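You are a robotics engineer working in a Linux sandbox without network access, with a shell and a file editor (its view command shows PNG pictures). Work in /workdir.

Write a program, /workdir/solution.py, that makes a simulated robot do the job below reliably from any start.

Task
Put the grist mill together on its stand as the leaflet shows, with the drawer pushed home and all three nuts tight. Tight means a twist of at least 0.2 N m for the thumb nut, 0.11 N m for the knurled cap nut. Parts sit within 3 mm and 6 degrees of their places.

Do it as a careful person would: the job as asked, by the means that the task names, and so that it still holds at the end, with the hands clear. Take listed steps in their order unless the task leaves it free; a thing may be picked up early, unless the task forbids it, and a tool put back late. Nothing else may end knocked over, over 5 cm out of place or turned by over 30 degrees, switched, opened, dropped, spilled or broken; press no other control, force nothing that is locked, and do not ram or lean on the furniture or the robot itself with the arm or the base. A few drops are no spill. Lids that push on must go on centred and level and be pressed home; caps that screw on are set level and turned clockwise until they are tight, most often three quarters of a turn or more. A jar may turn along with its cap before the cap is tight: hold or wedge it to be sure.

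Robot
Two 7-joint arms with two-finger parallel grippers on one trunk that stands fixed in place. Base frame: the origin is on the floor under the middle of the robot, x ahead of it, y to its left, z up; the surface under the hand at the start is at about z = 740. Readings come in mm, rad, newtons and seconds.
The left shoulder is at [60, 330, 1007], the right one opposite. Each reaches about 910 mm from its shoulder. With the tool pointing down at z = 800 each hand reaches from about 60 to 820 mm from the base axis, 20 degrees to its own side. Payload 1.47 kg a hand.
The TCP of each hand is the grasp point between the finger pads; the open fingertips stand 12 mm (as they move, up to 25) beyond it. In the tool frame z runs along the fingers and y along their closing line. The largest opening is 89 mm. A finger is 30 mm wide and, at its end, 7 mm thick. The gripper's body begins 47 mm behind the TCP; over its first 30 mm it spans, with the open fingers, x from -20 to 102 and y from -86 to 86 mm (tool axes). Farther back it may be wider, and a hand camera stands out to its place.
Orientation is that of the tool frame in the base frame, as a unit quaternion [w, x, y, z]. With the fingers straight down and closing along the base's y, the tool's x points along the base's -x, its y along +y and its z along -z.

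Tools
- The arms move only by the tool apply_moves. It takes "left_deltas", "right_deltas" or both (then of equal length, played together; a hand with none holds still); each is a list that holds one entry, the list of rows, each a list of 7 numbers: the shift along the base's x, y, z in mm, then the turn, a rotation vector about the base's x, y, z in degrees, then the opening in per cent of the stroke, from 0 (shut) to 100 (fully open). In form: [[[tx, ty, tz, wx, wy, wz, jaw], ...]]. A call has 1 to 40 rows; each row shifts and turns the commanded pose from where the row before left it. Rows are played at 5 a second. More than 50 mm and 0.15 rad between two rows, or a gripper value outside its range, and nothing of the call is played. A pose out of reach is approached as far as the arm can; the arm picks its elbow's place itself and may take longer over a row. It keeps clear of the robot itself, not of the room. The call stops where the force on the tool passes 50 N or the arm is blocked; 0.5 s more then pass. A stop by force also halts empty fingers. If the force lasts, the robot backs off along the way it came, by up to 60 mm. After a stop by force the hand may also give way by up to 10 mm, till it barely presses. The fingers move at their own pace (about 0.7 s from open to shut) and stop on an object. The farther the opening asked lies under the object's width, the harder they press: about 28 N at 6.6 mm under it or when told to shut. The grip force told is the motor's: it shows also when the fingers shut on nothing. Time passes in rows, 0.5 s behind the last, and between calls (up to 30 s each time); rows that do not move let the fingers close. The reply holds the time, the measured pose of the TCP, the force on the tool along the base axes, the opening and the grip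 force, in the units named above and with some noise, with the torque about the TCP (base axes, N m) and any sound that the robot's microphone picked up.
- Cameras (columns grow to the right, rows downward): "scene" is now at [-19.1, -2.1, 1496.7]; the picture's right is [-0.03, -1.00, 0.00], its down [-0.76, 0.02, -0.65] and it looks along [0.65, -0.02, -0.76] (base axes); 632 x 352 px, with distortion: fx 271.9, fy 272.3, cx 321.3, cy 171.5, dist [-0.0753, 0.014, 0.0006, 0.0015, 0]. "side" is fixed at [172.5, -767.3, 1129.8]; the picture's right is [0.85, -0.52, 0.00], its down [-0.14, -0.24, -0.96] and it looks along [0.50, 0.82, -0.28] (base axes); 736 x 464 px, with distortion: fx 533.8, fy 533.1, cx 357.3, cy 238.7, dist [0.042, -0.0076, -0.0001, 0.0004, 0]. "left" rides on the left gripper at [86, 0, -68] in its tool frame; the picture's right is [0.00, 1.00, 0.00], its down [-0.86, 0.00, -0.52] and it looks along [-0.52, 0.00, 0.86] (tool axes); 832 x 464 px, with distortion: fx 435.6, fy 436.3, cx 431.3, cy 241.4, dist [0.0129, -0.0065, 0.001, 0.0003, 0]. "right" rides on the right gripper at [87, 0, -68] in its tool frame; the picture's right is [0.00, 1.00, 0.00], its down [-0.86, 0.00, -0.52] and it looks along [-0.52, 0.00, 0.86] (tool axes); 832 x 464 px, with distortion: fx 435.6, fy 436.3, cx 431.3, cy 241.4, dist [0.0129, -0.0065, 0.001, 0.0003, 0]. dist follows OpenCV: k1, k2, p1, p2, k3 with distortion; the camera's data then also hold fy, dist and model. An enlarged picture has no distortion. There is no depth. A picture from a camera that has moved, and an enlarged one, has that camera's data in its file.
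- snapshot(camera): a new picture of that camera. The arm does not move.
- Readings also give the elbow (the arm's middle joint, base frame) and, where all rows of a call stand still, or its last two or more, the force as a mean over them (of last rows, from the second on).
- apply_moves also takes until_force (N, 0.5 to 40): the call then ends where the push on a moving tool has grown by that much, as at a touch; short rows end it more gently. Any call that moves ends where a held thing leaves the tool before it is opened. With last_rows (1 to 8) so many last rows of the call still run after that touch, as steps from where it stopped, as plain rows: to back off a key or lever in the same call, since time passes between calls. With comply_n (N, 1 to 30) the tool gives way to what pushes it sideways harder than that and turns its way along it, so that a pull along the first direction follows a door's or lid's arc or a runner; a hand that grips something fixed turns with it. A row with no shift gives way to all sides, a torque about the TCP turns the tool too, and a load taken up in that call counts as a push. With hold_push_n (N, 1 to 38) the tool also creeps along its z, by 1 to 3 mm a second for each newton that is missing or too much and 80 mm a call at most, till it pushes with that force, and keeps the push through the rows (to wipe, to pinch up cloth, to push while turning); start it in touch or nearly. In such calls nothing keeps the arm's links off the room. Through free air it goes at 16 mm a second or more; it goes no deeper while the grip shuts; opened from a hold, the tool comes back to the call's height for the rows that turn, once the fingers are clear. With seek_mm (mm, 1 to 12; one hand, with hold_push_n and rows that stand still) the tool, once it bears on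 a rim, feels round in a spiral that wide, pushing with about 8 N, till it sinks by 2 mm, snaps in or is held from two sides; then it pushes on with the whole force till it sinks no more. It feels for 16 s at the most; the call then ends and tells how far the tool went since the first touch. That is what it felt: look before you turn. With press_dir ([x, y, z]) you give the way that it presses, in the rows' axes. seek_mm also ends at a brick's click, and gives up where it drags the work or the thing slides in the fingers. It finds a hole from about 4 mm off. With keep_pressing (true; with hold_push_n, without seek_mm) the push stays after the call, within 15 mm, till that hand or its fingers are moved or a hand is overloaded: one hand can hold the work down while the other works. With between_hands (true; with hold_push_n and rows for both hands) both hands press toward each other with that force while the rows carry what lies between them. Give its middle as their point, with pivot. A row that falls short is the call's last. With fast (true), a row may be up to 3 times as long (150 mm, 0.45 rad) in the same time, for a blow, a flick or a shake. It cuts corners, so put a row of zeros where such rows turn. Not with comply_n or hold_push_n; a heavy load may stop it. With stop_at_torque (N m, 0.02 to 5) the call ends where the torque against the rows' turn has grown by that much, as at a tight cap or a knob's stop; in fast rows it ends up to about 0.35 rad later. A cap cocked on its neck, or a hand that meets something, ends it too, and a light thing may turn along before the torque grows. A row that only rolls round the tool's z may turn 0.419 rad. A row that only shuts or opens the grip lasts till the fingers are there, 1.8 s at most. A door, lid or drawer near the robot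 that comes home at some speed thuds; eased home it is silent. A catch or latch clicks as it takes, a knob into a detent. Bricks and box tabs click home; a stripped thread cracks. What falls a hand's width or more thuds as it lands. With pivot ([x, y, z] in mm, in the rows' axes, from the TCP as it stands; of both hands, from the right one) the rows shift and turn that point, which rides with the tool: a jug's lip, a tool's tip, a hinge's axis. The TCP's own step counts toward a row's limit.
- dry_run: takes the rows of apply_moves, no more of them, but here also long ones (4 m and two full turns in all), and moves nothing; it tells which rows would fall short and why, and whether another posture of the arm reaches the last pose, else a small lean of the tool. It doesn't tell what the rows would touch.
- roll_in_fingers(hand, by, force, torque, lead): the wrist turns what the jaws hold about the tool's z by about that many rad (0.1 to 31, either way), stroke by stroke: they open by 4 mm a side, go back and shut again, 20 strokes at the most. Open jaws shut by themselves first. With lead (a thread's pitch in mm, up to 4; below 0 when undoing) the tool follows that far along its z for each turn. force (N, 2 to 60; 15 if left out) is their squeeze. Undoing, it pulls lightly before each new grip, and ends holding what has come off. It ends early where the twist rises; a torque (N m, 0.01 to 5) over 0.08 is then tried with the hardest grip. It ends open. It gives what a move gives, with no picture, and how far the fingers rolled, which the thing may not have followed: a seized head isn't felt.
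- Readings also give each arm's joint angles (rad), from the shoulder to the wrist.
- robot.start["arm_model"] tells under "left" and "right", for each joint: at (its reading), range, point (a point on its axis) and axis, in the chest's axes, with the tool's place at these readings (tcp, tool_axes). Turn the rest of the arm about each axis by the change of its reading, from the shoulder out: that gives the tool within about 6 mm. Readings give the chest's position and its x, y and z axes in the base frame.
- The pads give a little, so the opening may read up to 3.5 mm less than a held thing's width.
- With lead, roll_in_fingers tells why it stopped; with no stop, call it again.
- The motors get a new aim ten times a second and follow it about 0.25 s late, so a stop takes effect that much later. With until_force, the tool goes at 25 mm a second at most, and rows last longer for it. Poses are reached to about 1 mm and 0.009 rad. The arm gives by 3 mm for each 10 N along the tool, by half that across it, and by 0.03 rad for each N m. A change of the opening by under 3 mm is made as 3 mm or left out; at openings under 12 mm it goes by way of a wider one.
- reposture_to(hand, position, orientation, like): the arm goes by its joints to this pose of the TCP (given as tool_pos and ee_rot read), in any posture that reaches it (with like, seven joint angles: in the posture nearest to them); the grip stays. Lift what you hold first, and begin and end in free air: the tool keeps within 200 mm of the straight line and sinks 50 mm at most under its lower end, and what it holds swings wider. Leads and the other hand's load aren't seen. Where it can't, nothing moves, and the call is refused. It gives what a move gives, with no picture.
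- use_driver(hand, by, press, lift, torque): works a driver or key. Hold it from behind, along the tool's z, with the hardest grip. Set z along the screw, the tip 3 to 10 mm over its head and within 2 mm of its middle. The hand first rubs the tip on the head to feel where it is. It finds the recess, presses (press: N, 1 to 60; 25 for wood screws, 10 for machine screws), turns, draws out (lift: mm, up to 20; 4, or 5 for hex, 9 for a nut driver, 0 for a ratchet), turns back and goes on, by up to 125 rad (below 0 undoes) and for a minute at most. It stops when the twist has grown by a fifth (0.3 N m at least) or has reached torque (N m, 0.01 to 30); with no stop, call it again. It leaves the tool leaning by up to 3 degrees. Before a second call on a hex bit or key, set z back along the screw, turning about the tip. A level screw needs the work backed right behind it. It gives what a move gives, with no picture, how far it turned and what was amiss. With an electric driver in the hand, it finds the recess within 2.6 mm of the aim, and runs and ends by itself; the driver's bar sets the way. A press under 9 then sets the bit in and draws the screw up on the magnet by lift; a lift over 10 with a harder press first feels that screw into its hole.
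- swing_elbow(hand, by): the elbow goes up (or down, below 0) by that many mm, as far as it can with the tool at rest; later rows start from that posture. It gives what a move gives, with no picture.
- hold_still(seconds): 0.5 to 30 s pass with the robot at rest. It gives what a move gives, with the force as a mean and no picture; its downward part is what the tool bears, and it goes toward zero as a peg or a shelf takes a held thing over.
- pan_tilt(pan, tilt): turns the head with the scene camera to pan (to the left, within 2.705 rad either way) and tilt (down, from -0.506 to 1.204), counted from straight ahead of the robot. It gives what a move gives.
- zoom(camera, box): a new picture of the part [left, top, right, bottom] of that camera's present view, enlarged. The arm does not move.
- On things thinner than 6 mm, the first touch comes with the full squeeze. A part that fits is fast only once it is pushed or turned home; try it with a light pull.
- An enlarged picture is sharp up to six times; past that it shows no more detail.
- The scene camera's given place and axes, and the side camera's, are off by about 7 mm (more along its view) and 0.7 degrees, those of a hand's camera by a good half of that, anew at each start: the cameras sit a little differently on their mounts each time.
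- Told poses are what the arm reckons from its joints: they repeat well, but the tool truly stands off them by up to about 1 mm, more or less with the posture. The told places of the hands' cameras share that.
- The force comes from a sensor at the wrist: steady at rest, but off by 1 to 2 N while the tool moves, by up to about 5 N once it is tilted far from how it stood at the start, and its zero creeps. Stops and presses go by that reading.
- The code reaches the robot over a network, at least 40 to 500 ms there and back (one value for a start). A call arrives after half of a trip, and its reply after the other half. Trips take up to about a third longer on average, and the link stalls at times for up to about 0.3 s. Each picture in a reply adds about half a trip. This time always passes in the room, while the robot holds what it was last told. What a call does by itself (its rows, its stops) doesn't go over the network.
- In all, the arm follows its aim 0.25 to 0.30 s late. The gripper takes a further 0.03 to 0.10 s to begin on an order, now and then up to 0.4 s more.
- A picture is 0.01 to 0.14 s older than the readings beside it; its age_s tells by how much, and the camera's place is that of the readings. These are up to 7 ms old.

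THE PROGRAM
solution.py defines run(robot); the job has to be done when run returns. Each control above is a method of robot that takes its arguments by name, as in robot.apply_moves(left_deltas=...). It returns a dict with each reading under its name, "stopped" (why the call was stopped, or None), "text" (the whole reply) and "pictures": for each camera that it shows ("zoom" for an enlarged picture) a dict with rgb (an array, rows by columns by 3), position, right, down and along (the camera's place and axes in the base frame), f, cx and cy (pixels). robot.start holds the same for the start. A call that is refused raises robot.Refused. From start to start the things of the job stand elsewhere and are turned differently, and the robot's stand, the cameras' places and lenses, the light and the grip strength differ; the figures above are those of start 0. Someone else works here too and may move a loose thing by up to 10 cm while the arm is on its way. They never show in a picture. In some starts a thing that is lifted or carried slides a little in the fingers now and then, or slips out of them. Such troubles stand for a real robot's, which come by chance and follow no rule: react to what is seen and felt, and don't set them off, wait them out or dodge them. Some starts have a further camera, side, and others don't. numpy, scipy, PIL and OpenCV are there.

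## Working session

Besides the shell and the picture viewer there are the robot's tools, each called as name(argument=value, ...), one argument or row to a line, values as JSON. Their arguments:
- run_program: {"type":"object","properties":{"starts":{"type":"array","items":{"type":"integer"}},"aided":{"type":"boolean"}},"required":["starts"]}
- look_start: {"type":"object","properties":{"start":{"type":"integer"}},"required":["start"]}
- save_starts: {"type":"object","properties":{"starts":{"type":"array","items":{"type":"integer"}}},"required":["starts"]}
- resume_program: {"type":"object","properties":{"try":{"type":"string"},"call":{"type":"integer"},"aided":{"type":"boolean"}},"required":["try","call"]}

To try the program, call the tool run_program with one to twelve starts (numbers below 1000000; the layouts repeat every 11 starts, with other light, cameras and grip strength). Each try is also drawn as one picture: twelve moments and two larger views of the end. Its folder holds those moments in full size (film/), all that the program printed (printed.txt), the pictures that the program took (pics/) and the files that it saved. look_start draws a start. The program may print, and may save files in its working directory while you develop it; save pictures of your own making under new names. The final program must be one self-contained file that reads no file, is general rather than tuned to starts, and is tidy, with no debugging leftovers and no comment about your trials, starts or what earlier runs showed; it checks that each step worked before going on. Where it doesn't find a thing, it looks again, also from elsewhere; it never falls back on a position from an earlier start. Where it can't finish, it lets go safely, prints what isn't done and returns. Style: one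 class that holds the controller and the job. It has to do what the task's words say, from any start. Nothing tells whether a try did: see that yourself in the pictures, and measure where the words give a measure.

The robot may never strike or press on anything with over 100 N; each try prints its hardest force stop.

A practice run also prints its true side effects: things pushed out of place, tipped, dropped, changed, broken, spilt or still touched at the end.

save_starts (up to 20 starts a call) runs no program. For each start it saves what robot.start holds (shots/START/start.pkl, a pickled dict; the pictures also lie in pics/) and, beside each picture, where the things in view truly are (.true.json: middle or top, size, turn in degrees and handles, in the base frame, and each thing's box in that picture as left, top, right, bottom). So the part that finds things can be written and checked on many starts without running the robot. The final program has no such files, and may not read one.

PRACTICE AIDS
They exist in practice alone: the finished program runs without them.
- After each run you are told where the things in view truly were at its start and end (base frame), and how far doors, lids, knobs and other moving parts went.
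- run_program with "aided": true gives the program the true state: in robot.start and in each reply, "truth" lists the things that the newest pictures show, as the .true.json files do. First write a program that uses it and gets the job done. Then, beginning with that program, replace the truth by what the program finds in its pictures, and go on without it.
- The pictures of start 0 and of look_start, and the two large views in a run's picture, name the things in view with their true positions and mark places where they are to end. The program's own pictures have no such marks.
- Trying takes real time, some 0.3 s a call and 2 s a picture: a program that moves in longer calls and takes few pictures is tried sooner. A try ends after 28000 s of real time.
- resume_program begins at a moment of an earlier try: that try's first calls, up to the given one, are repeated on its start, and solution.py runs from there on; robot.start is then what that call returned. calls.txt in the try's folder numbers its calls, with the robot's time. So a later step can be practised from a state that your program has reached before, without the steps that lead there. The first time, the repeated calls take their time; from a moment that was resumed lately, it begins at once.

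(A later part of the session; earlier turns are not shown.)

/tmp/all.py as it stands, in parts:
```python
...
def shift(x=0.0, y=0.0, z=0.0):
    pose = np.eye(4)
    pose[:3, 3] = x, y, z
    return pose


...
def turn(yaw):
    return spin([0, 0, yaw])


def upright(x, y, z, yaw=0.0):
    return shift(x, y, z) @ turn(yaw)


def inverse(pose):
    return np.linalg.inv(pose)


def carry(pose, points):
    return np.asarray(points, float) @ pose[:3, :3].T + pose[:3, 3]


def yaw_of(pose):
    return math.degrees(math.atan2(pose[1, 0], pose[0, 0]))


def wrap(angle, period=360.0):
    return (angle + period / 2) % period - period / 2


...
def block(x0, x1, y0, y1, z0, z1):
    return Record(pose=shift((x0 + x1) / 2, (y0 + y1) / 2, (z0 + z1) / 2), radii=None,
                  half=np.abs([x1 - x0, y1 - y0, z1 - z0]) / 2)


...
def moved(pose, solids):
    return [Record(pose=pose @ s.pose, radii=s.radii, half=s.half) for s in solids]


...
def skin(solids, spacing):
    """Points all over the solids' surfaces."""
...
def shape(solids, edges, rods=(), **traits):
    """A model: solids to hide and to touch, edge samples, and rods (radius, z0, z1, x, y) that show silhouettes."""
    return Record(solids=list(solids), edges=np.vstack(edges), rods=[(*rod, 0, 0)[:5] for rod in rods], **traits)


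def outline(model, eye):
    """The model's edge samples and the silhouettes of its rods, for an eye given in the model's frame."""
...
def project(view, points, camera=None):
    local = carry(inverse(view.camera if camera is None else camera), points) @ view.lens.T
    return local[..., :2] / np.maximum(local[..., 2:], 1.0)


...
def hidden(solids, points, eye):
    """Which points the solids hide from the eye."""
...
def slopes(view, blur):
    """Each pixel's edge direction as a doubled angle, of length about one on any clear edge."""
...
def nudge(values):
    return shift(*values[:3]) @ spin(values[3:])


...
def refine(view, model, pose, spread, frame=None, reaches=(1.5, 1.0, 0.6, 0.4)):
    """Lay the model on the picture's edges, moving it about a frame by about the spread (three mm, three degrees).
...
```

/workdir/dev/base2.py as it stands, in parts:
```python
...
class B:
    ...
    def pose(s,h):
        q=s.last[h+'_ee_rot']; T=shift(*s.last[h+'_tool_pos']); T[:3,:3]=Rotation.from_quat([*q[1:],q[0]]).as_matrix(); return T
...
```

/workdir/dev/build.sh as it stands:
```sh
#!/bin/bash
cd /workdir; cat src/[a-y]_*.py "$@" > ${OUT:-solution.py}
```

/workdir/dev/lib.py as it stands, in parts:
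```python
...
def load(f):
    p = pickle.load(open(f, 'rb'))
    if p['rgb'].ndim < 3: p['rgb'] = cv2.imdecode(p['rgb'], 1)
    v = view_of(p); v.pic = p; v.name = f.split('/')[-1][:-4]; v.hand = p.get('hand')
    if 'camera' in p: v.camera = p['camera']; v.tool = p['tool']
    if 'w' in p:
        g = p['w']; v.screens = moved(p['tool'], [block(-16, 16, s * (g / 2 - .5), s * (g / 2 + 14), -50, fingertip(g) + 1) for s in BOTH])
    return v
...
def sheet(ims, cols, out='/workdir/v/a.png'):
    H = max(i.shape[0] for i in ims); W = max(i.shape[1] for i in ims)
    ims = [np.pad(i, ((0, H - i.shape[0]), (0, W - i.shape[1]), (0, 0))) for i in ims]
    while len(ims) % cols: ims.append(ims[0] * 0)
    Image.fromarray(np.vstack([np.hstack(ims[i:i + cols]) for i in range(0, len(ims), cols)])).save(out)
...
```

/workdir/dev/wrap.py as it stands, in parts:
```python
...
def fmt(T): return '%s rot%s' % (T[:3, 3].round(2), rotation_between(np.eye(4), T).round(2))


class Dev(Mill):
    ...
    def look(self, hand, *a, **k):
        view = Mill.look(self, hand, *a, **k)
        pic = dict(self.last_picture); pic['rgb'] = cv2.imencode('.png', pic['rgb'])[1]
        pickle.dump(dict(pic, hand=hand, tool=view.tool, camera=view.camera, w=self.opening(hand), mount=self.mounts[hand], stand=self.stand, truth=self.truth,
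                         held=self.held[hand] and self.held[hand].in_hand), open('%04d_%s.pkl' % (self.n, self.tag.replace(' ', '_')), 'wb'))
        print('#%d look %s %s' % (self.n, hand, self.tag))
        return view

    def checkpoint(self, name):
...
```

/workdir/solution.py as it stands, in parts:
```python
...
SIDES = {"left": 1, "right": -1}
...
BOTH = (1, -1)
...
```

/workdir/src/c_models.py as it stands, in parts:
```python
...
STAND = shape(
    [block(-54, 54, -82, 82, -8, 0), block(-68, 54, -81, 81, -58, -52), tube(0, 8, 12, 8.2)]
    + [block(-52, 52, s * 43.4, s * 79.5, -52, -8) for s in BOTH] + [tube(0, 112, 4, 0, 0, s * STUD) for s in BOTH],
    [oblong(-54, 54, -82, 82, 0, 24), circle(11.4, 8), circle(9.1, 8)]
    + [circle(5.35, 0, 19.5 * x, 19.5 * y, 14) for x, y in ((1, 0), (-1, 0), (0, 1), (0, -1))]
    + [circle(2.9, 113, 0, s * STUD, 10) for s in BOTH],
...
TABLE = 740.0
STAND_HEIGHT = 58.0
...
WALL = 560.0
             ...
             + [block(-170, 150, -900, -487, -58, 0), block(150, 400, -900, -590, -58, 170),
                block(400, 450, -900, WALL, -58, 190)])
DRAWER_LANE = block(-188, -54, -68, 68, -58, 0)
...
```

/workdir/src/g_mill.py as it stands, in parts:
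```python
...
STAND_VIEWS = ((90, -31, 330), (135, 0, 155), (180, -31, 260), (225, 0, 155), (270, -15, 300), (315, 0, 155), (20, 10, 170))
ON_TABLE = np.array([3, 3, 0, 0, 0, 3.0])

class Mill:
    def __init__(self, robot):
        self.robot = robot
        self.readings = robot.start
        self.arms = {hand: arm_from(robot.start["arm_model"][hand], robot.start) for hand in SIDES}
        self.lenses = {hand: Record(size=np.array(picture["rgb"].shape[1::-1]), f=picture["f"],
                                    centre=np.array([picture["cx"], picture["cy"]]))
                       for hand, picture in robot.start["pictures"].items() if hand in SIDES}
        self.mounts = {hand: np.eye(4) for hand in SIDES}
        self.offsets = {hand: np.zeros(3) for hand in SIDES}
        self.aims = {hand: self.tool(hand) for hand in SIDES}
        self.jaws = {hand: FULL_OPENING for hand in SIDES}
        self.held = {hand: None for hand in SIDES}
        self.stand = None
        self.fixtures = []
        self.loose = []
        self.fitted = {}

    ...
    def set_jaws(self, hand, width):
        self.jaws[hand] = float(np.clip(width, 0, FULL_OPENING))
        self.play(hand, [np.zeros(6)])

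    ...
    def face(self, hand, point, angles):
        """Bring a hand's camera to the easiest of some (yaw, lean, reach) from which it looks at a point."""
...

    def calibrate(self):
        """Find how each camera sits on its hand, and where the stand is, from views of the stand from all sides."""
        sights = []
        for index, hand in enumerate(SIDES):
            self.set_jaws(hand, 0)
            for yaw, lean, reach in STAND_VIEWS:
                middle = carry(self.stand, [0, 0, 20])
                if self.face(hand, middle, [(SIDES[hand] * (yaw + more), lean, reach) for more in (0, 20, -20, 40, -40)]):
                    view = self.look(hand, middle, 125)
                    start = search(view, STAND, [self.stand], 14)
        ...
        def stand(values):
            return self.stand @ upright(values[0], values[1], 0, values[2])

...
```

```bash
cd /workdir; python3 - <<'E'
import json
d=json.load(open('shots/0/pics/000_scene.true.json'))
for t in d['things']: print(str(t)[:330])
import pickle
p=pickle.load(open('runs/007_start0/sv_left0.pkl','rb')); print({k:(v if k!='rgb' and k!='truth' else '') for k,v in p.items()})
E
cat > /tmp/s1.py <<'E'
import sys; sys.path.insert(0,'/workdir/dev')
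from lib import *
s=int(sys.argv[1])
ims=[load(f'/workdir/runs/007_start{s}/sv_{h}{k}.pkl').rgb for h in ('left','right') for k in range(4)]
sheet(ims,2)
E
python3 /tmp/s1.py 3
```

```text
{'name': 'grits drawer', 'centre': [565.0, 263.0, 760.0], 'size': [85.0, 115.0, 40.0], 'yaw': -160.0, 'tilt': 0, 'foot_top_z': [740.0, 780.0], 'box': [227, 164, 264, 196]}
{'name': 'sieve ring', 'centre': [719.0, 437.0, 745.0], 'size': [56.0, 56.0, 11.0], 'yaw': 85.0, 'tilt': 0, 'foot_top_z': [740.0, 751.0], 'box': [199, 149, 212, 159]}
{'name': 'brass bush', 'centre': [494.0, -316.0, 748.0], 'size': [22.0, 22.0, 16.0], 'yaw': -40.0, 'tilt': 0, 'foot_top_z': [740.0, 756.0], 'box': [411, 192, 418, 199]}
{'name': 'brass bush', 'centre': [771.0, -146.0, 748.0], 'size': [22.0, 22.0, 16.0], 'yaw': 152.0, 'tilt': 0, 'foot_top_z': [740.0, 756.0], 'box': [352, 137, 358, 142]}
{'name': 'mill spindle', 'centre': [731.0, -345.0, 816.0], 'size': [20.0, 20.0, 136.0], 'yaw': -84.0, 'tilt': 0, 'foot_top_z': [748.0, 884.0], 'box': [405, 137, 412, 145]}
{'name': 'cone burr', 'centre': [553.0, -319.0, 751.0], 'size': [38.0, 38.0, 22.0], 'yaw': 148.0, 'tilt': 0, 'foot_top_z': [740.0, 762.0], 'box': [404, 176, 416, 187]}
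{'name': 'feed worm', 'centre': [481.0, -74.0, 752.0], 'size': [27.0, 27.0, 24.0], 'yaw': 128.0, 'tilt': 0, 'foot_top_z': [740.0, 764.0], 'box': [339, 195, 347, 205]}
{'name': 'burr housing', 'centre': [681.0, 130.0, 758.0], 'size': [160.0, 66.0, 36.0], 'yaw': 6.0, 'tilt': 0, 'foot_top_z': [740.0, 776.0], 'box': [275, 142, 294, 175]}
{'name': 'ring burr', 'centre': [455.0, 190.0, 751.0], 'size': [57.0, 66.0, 22.0], 'yaw': 8.0, 'tilt': 0, 'foot_top_z': [740.0, 762.0], 'box': [251, 199, 272, 217]}
{'name': 'enamel hopper', 'centre': [693.0, 264.0, 763.0], 'size': [99.0, 97.0, 47.0], 'yaw': 86.0, 'tilt': 0, 'foot_top_z': [740.0, 787.0], 'box': [234, 150, 261, 163]}
{'name': 'spacer sleeve', 'centre': [720.0, -236.0, 790.0], 'size': [16.0, 15.0, 84.0], 'yaw': -84.0, 'tilt': 0, 'foot_top_z': [748.0, 832.0]}
{'name': 'spacer sleeve', 'centre': [725.0, -286.0, 790.0], 'size': [16.0, 15.0, 84.0], 'yaw': -84.0, 'tilt': 0, 'foot_top_z': [748.0, 832.0], 'box': [390, 137, 397, 149]}
{'name': 'bridge bar', 'centre': [671.0, -301.0, 760.0], 'size': [160.0, 28.0, 8.0], 'yaw': -84.0, 'tilt': 0, 'foot_top_z': [756.0, 764.0], 'box': [378, 150, 415, 161]}
{'name': 'mill crank', 'centre': [469.0, 83.0, 759.0], 'size': [92.0, 23.0, 38.0], 'yaw': 79.0, 'tilt': 0, 'foot_top_z': [740.0, 778.0], 'box': [280, 195, 308, 210]}
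{'name': 'thumb nut', 'centre': [537.0, -88.0, 746.0], 'size': [27.0, 26.0, 13.0], 'yaw': -12.0, 'tilt': 0, 'foot_top_z': [740.0, 753.0], 'box': [342, 183, 349, 191]}
{'name': 'thumb nut', 'centre': [879.0, -284.0, 746.0], 'size': [27.0, 26.0, 13.0], 'yaw': 175.0, 'tilt': 0, 'foot_top_z': [740.0, 753.0]}
{'position': array([ 438.5,  329.3, 1173.2]), 'right': array([-3.0e-04, -1.0e+00,  4.3e-03]), 'down': array([-1.e+00,  3.e-04,  5.e-04]), 'along': array([-5.0e-04, -4.3e-03, -1.0e+00]), 'f': 435.6, 'cx': 431.3, 'cy': 241.4, 'fy': 436.3, 'dist': array([ 0.0129, -0.0065,  0.001 ,  0.0003,  0.    ]), 'model': 'radial', 'age_s': 0.027, 'rgb': '', 'tool': array([[ 8.56236126e-01, -5.36432364e-04,  5.16584367e-01,
         3.99800000e+02],
       [ 5.36432364e-04, -9.99997998e-01, -1.92755361e-03,
         3.30100000e+02],
       [ 5.16584367e-01,  1.92755361e-03, -8.56234125e-01,
         1.07010000e+03],
       [ 0.00000000e+00,  0.00000000e+00,  0.00000000e+00,
         1.00000000e+00]]), 'hand': 'left', 'w': 89.0}
```

View /workdir/v/a.png

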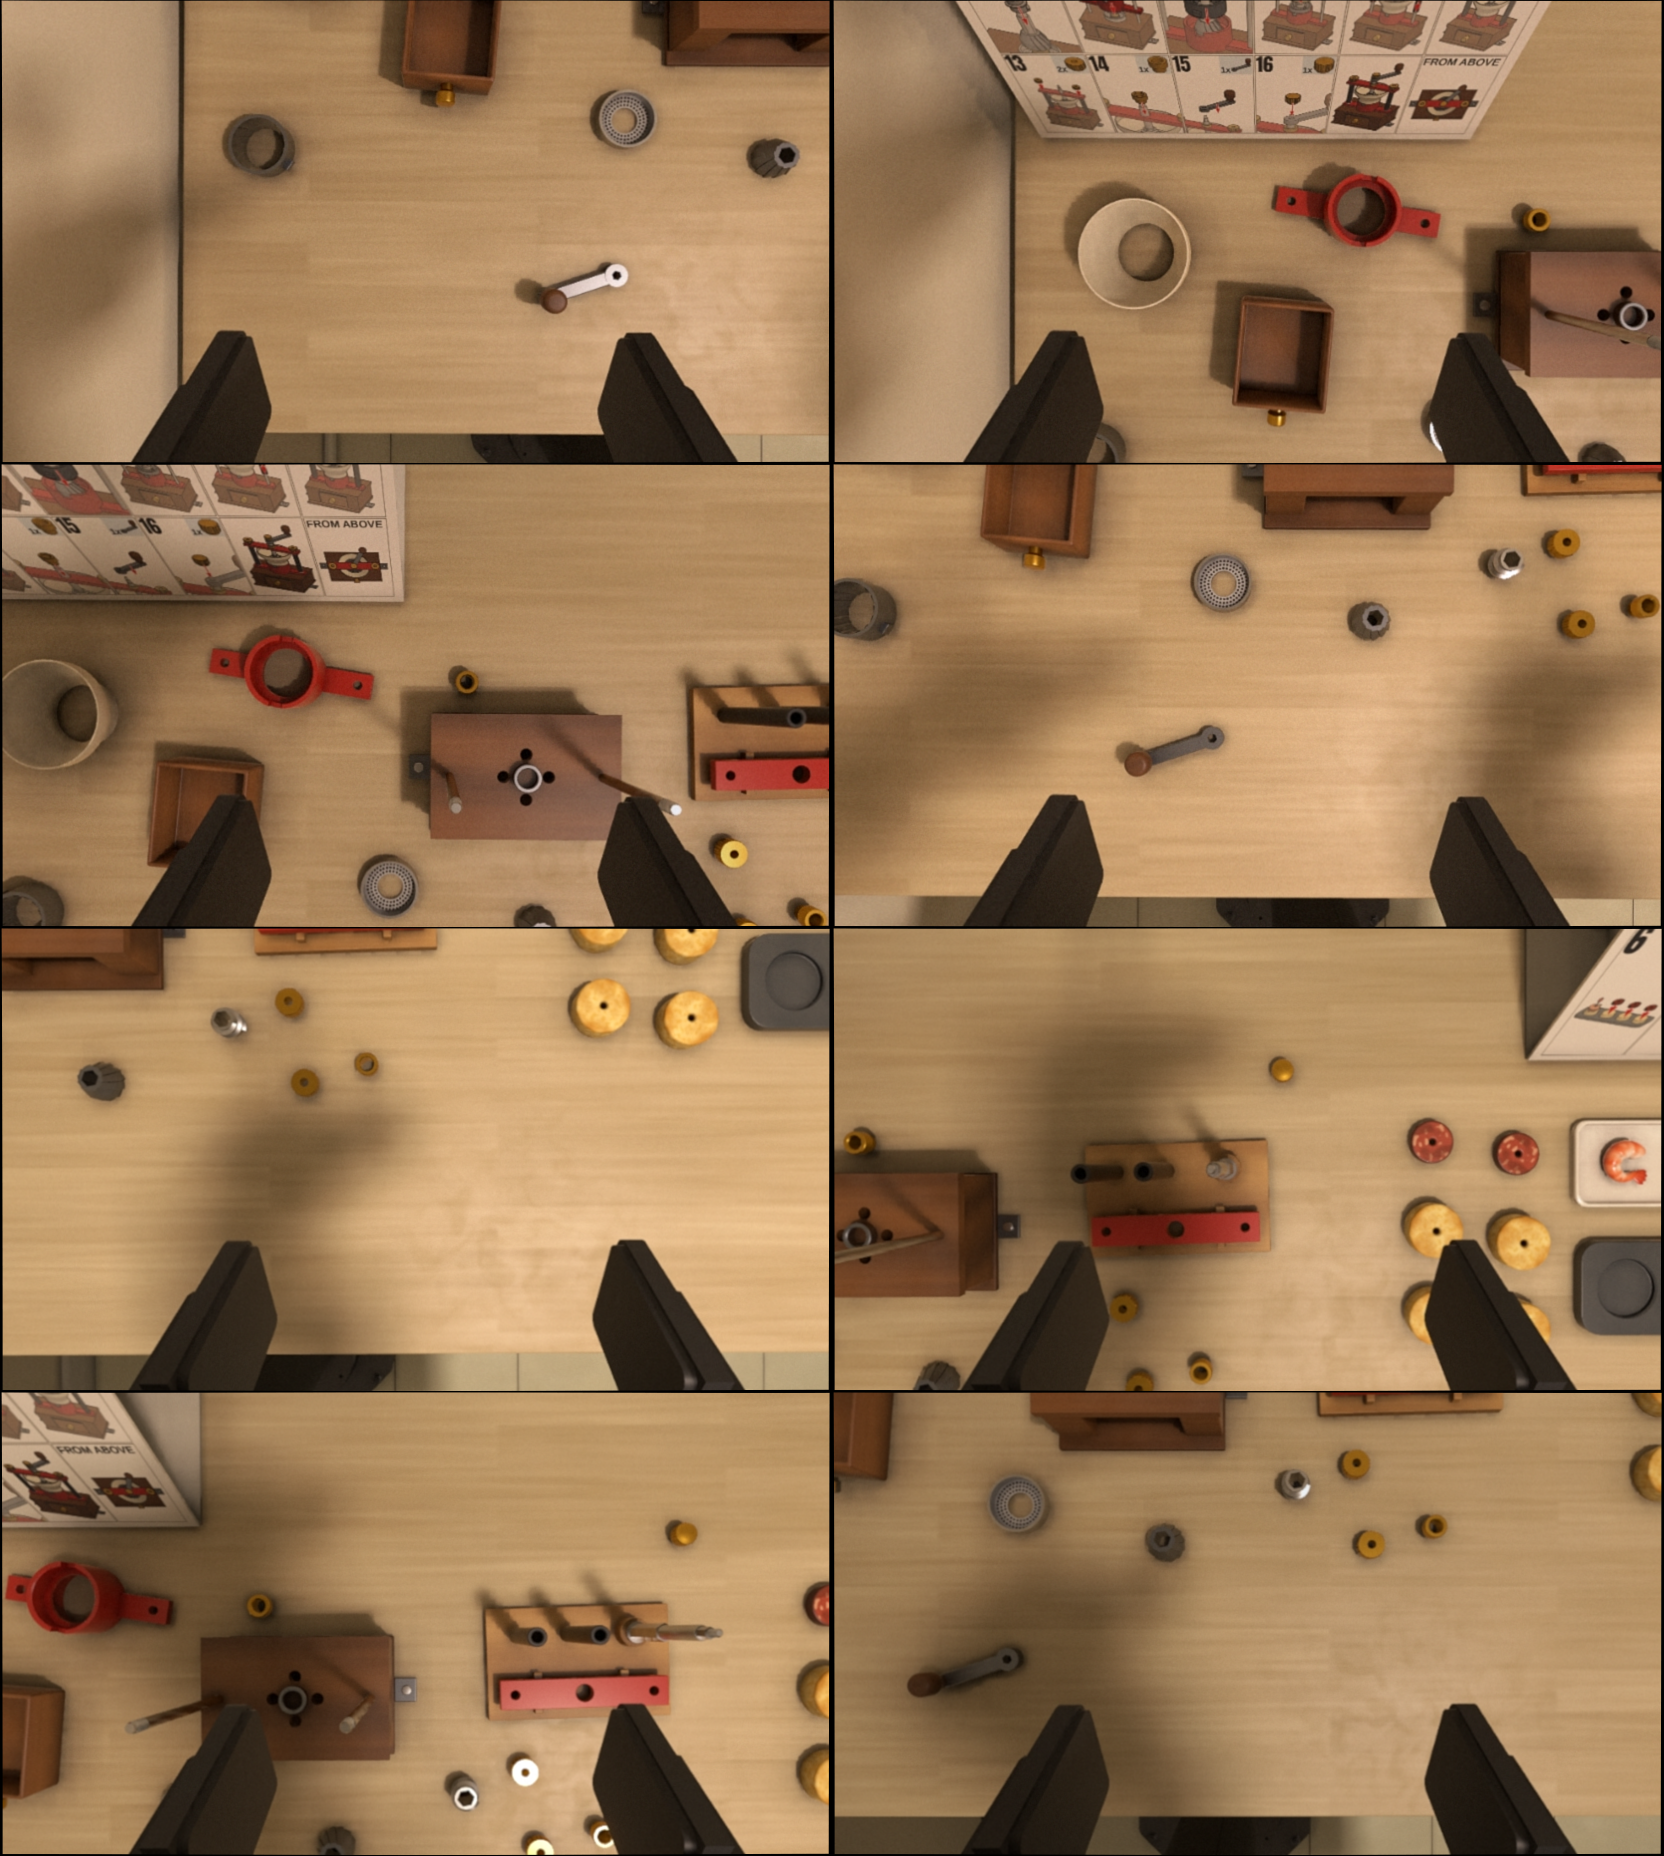

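```bash
cd /workdir; cat > /tmp/s2.py <<'E'
import sys; sys.path.insert(0,'/workdir/dev')
from lib import *
ims=[]
for s,h,k in ((3,'left',1),(3,'right',2),(5,'left',1),(7,'right',1),(1,'left',2),(9,'left',1)):
    v=load(f'/workdir/runs/007_start{s}/sv_{h}{k}.pkl')
    e=np.linalg.norm(slopes(v,1.0),axis=2)
    im=v.rgb.copy(); im[e>0.3]=(0,120,255); im[e>0.55]=(0,255,0)
    ims+=[im]
sheet(ims,2)
E
python3 /tmp/s2.py; sed -n 1,60p runs/007_start3/printed.txt | cut -c1-250; ls shots
```

```text
{'left': [368.9, 131.1, 1077.9], 'right': [405.6, -222.6, 1100.0]}
0
1
10
1004
14
15
2
25
3
36
4
5
6
7
8
9
```

View /workdir/v/a.png

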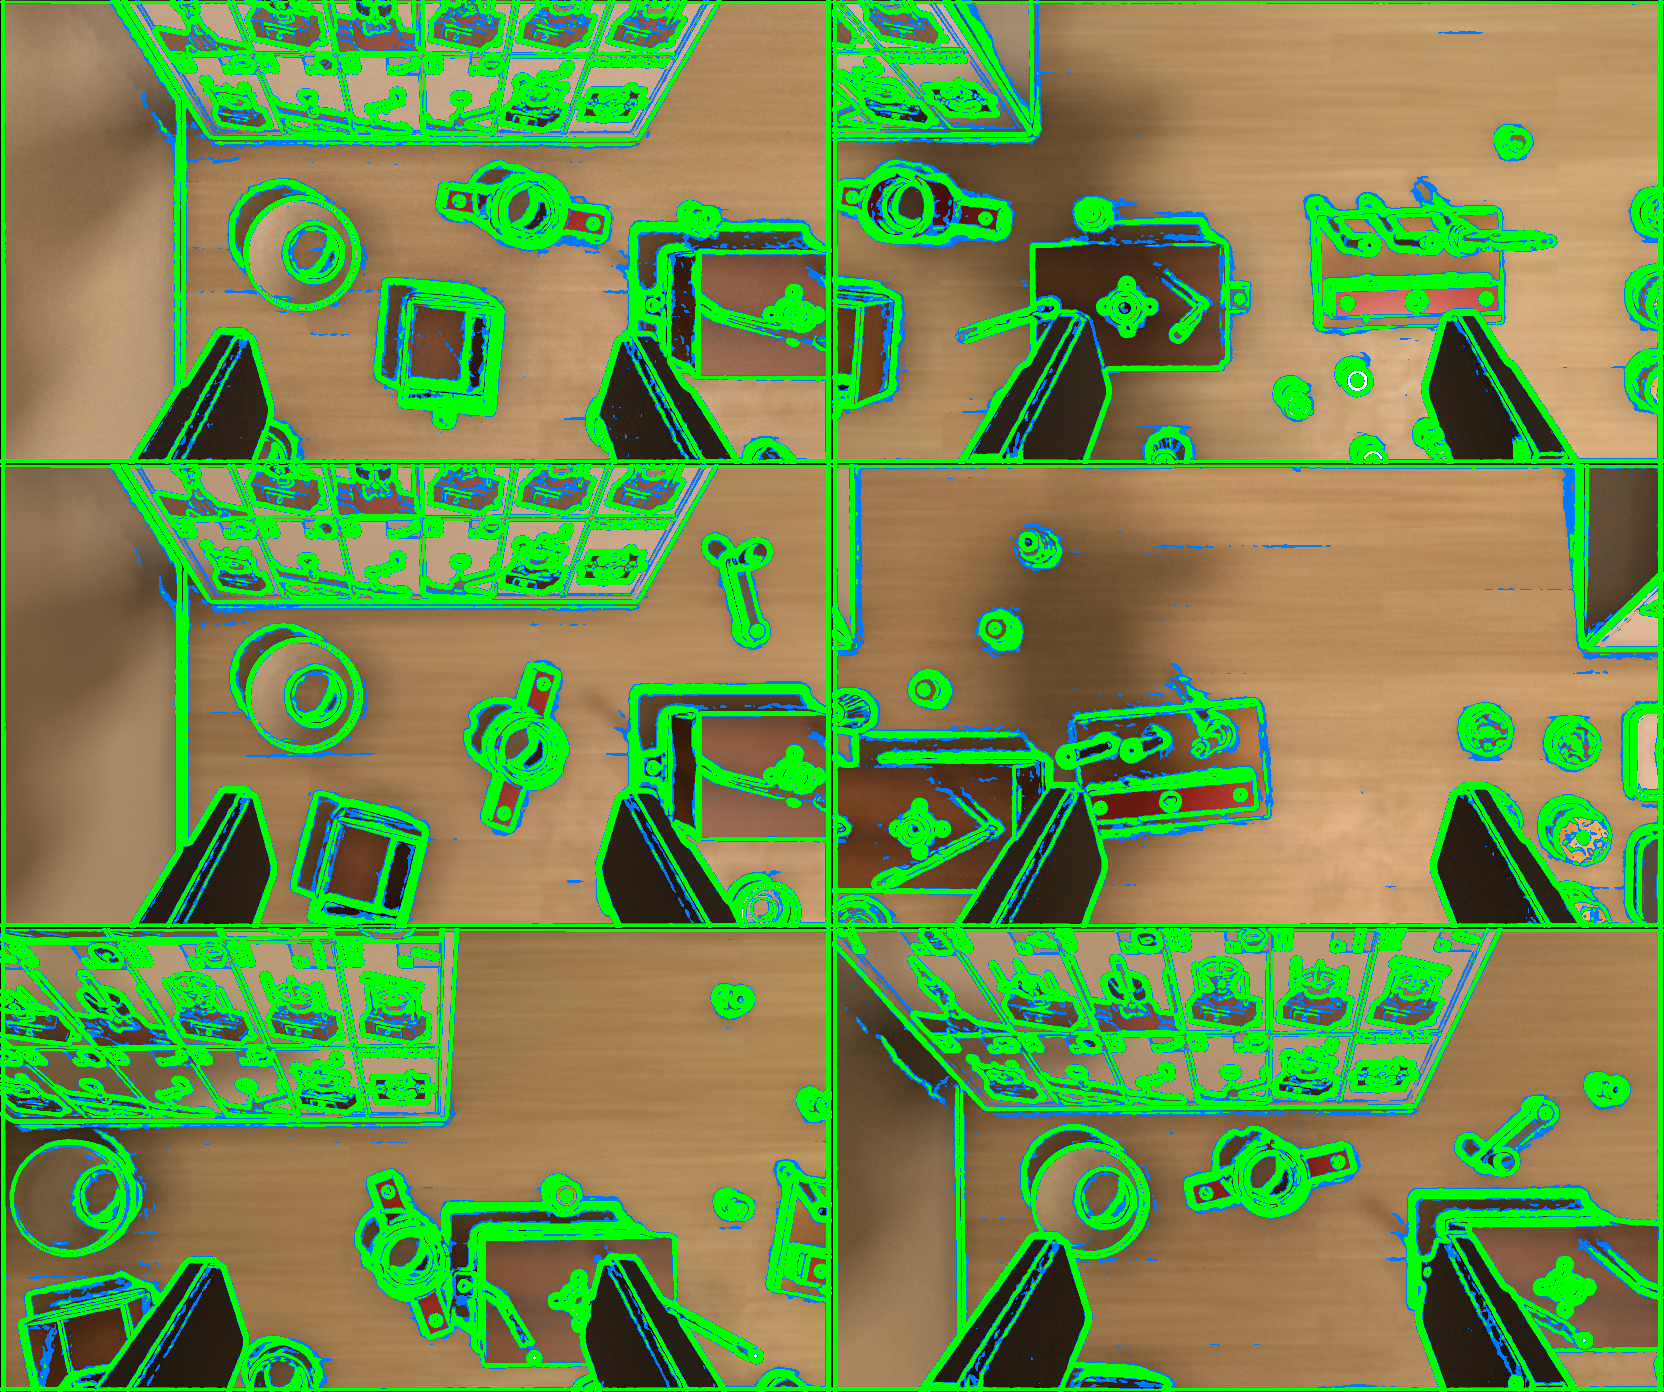

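```bash
cd /workdir; cat > src/f_find.py <<'E'


# ---------------------------------------------------------------- finding things in pictures from above

CELL = 1.5
PLAN_CORNER, PLAN_SIZE = np.array([150.0, -760.0]), (640, 1020)
OVERHEAD = np.array([0, 0, 1e5])


def uncovered(view):
    """The pixels that none of the view's screens cover."""
    mask = np.zeros(view.image.shape[:2], np.float32)
    mask[6:-6, 6:-6] = 1
    for solid in view.screens:
        corners = np.clip(project(view, skin([solid], 25)), -1e4, 1e4).round().astype(np.int32)
        cv2.fillConvexPoly(mask, cv2.convexHull(corners), 0)
    return cv2.erode(mask, np.ones((5, 5)))


def ground_plan(views):
    """A function of the height over the table: the views' mean edge direction in each cell of that plane."""
    layers = [np.dstack([slopes(view, 0.7), np.ones(view.image.shape[:2], np.float32)]) * uncovered(view)[..., None]
              for view in views]

    @functools.lru_cache(maxsize=None)
    def plane(height):
        cells = np.array([[0, CELL, PLAN_CORNER[0]], [CELL, 0, PLAN_CORNER[1]], [0, 0, TABLE + height], [0, 0, 1]])
        total, count = np.zeros(PLAN_SIZE, np.complex64), np.full(PLAN_SIZE, 0.3, np.float32)
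        for view, layer in zip(views, layers):
            warped = cv2.warpPerspective(layer, view.lens @ inverse(view.camera)[:3] @ cells, PLAN_SIZE[::-1],
                                         flags=cv2.INTER_LINEAR | cv2.WARP_INVERSE_MAP)
            total += (warped[..., 0] - 1j * warped[..., 1]) * np.complex64(complex(*view.camera[:2, 0]) ** 2)
            count += warped[..., 2]
        return (total / count).ravel()

    return plane


def sightings(plane, model, rest, yaws, count):
    """The likeliest few poses of a model that lies on the table as at rest, turned by one of the yaws."""
    samples = outline(model, carry(inverse(rest), OVERHEAD))
    points, tangents = carry(rest, samples[:, :3]), samples[:, 3:] @ rest[:3, :3].T
    shown = (np.abs(tangents[:, 2]) < 0.8) & ~hidden(moved(rest, model.solids), points, OVERHEAD)
    points, tangents = points[shown], tangents[shown, 0] + 1j * tangents[shown, 1]
    busy = (np.abs(plane(6)) > 0.25).reshape(PLAN_SIZE).astype(np.uint8)
    busy = cv2.morphologyEx(cv2.morphologyEx(busy, cv2.MORPH_OPEN, np.ones((2, 2))), cv2.MORPH_CLOSE, np.ones((45, 45)))
    lattice = np.zeros(PLAN_SIZE, bool)
    stride = 1 if len(yaws) == 1 else 2
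    lattice[75:-75:stride, 75:-75:stride] = True
    cells = np.flatnonzero(lattice & (busy > 0))
    scores = np.zeros((len(yaws), len(cells)), np.float32)
    for row, yaw in zip(scores, yaws):
        offsets = np.round(carry(turn(yaw), points)[:, :2] / CELL).astype(int) @ [PLAN_SIZE[1], 1]
        expected = -np.exp(-2j * (np.angle(tangents) + math.radians(yaw))).astype(np.complex64)
        for offset, height, direction in zip(offsets, 2 * np.round(points[:, 2] / 2), expected):
            row += (plane(height).take(cells + offset, mode="clip") * direction).real
    places = PLAN_CORNER + CELL * np.stack(np.unravel_index(cells, PLAN_SIZE), 1)
    poses = []
    for _ in range(count if len(cells) else 0):
        row, column = np.unravel_index(scores.argmax(), scores.shape)
        poses.append(upright(*places[column], TABLE, yaws[row]) @ rest)
        alike = np.abs(wrap(np.array(yaws) - yaws[row])) < 45
        scores[np.ix_(alike, np.hypot(*(places - places[column]).T) < 12)] = -np.inf
    return poses


def confirm(views, model, pose):
    """A pose on the table as the views together give it, and how well they bear it out."""
    frame = shift(*pose[:3, 3])
    fits = [refine(view, model, pose, [2, 2, 0, 0, 0, 4 * bool(model.period)], frame, (3, 1.5)) for view in views]
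    fits = [fit for fit in fits if fit.score > 0]
    if not fits:
        return Record(kind=model, pose=pose, score=0.0)
    sizes = np.array([len(fit.points) for fit in fits], float) ** 2
    scores = np.array([fit.score for fit in fits])
    values = np.average([fit.values for fit in fits], 0, sizes * scores ** 2)
    return Record(kind=model, pose=frame @ nudge(values) @ inverse(frame) @ pose, score=np.average(scores, 0, sizes))
E
python3 - <<'E'
import re
p='/workdir/src/c_models.py'; s=open(p).read()
s=s.replace("""                block(400, 450, -900, WALL, -58, 190)])""","""                block(400, 450, -900, WALL, -58, 190), block(-12, 12, -103, 103, -58, -52)])""")
open(p,'w').write(s)
E
cat > /tmp/s3.py <<'E'
import sys; sys.path.insert(0,'/workdir/dev')
from lib import *
for s in range(11):
    S=pickle.load(open(f'/workdir/shots/{s}/start.pkl','rb'))
    out=[]
    for h,k in (('left',2),('right',2),('left',1)):
        v=load(f'/workdir/runs/007_start{s}/sv_{h}{k}.pkl')
        t=time.time()
        pl=ground_plan([v]); c=[confirm([v],STAND,p) for p in sightings(pl,STAND,shift(z=STAND_HEIGHT),range(-30,31,3),3)]
        b=max(c,key=lambda r:r.score)
        out.append('%s %.0f %.2f (%.2f) %.1fs'%(b.pose[:2,3].round(0),yaw_of(b.pose),b.score,sorted(r.score for r in c)[-2],time.time()-t))
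    print(s,out)
E
python3 /tmp/s3.py
```

```text
0 ['[626. -34.] 0 0.50 (0.28) 0.3s', '[634. -30.] -1 0.58 (0.19) 0.2s', '[925. 286.] 9 0.29 (0.26) 0.3s']
1 ['[627. -27.] 0 0.66 (0.28) 0.3s', '[631. -27.] 0 0.56 (0.22) 0.2s', '[922. 298.] 13 0.34 (0.26) 0.3s']
2 ['[622. -31.] 0 0.59 (0.31) 0.2s', '[628. -35.] -0 0.71 (0.19) 0.2s', '[826. 375.] -3 0.28 (0.27) 0.2s']
3 ['[675.  19.] -0 0.65 (0.25) 0.2s', '[685.  16.] 1 0.46 (0.21) 0.2s', '[675.  19.] -0 0.67 (0.19) 0.3s']
4 ['[899. 193.] -0 0.25 (0.23) 0.3s', '[631. -78.] 1 0.45 (0.17) 0.2s', '[898. 387.] 21 0.26 (0.25) 0.2s']
5 ['[676.  18.] -0 0.60 (0.21) 0.2s', '[676.  14.] 1 0.45 (0.18) 0.2s', '[677.  19.] -0 0.64 (0.21) 0.3s']
6 ['[633. -28.] 0 0.59 (0.18) 0.3s', '[629. -29.] -0 0.71 (0.17) 0.2s', '[845. 441.] 3 0.19 (0.16) 0.2s']
7 ['[629. -27.] 0 0.67 (0.23) 0.2s', '[631. -32.] -0 0.59 (0.18) 0.2s', '[923. 295.] 7 0.31 (0.23) 0.3s']
8 ['[625. -30.] -0 0.67 (0.28) 0.3s', '[625. -33.] 0 0.61 (0.21) 0.2s', '[917. 289.] 13 0.28 (0.24) 0.2s']
9 ['[636.  71.] -0 0.55 (0.27) 0.3s', '[ 698. -163.] -3 0.23 (0.21) 0.2s', '[841. 477.] 21 0.22 (0.18) 0.3s']
10 ['[827. 186.] 0 0.34 (0.25) 0.3s', '[625. -82.] 1 0.56 (0.15) 0.3s', '[904. 400.] 22 0.30 (0.23) 0.2s']
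```

```bash
cd /workdir; python3 - <<'E'
p='/workdir/src/g_mill.py'; s=open(p).read()
s=s.replace("""        self.stand = None
        self.fixtures = []
""","""        self.stand = upright(650, 0, TABLE + STAND_HEIGHT)
        self.fixtures = []
""")
s=s.replace('''    def calibrate(self):
''','''    def look_down(self, hand, x, y):
        """A picture from high over a place on the table, or None if the arm can't get there."""
        if self.face(hand, np.array([x, y, TABLE]), [(180, -31, 430), (180, -31, 390)]):
            return self.look(hand)

    def find_stand(self):
        self.fixtures = [block(0, 1300, -1000, 900, TABLE, TABLE + TALLEST)]
        for hand, x, y in (("left", 620, 0), ("right", 620, 0), ("left", 690, 150), ("right", 690, -150), ("left", 520, 0)):
            views = [view for view in [self.look_down(hand, x, y)] if view]
            poses = sightings(ground_plan(views), STAND, shift(z=STAND_HEIGHT), range(-30, 31, 3), 3)
            for found in (confirm(views, STAND, pose) for pose in poses):
                if found.score > 0.42:
                    self.stand = found.pose
                    self.fixtures = moved(self.stand, SURROUNDINGS)
                    return
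        raise RuntimeError("the stand isn't found")

    def calibrate(self):
''')
s=s.replace("ON_TABLE = np","""TALLEST = 150
SURROUNDINGS = [block(*sides, -STAND_HEIGHT, TALLEST - STAND_HEIGHT) for s in BOTH
                for sides in ((s * 130, s * 500, -700, 700), (-500, 500, s * 135, s * 700))]
ON_TABLE = np""")
open(p,'w').write(s)
E
cat > dev/exp7.py <<'E'


def run(robot):
    m = Dev(robot); m.verbose = False
    t = time.process_time()
    m.tag = 'find'; m.find_stand(); print('stand', fmt(m.stand), time.process_time() - t)
    m.tag = 'cal'; m.calibrate(); print('stand', fmt(m.stand), time.process_time() - t)
    m.tag = 'sv'
    for hand, side in (('right', -1), ('left', 1)):
        m.set_jaws(hand, 89)
        for x, y in ((740, 100), (740, 300), (440, 300), (440, 100)):
            if not m.look_down(hand, x, m.stand[1, 3] + side * y): print('NO VIEW', hand, x, y)
    print('stand', fmt(m.stand), {h: (fmt(m.mounts[h]), m.offsets[h]) for h in SIDES}, time.process_time() - t, m.readings['time_s'])
    m.checkpoint('surveyed')
E
dev/build.sh dev/wrap.py dev/exp7.py; python3 -c "import ast;ast.parse(open('solution.py').read())"
```

```text
(no output)
```

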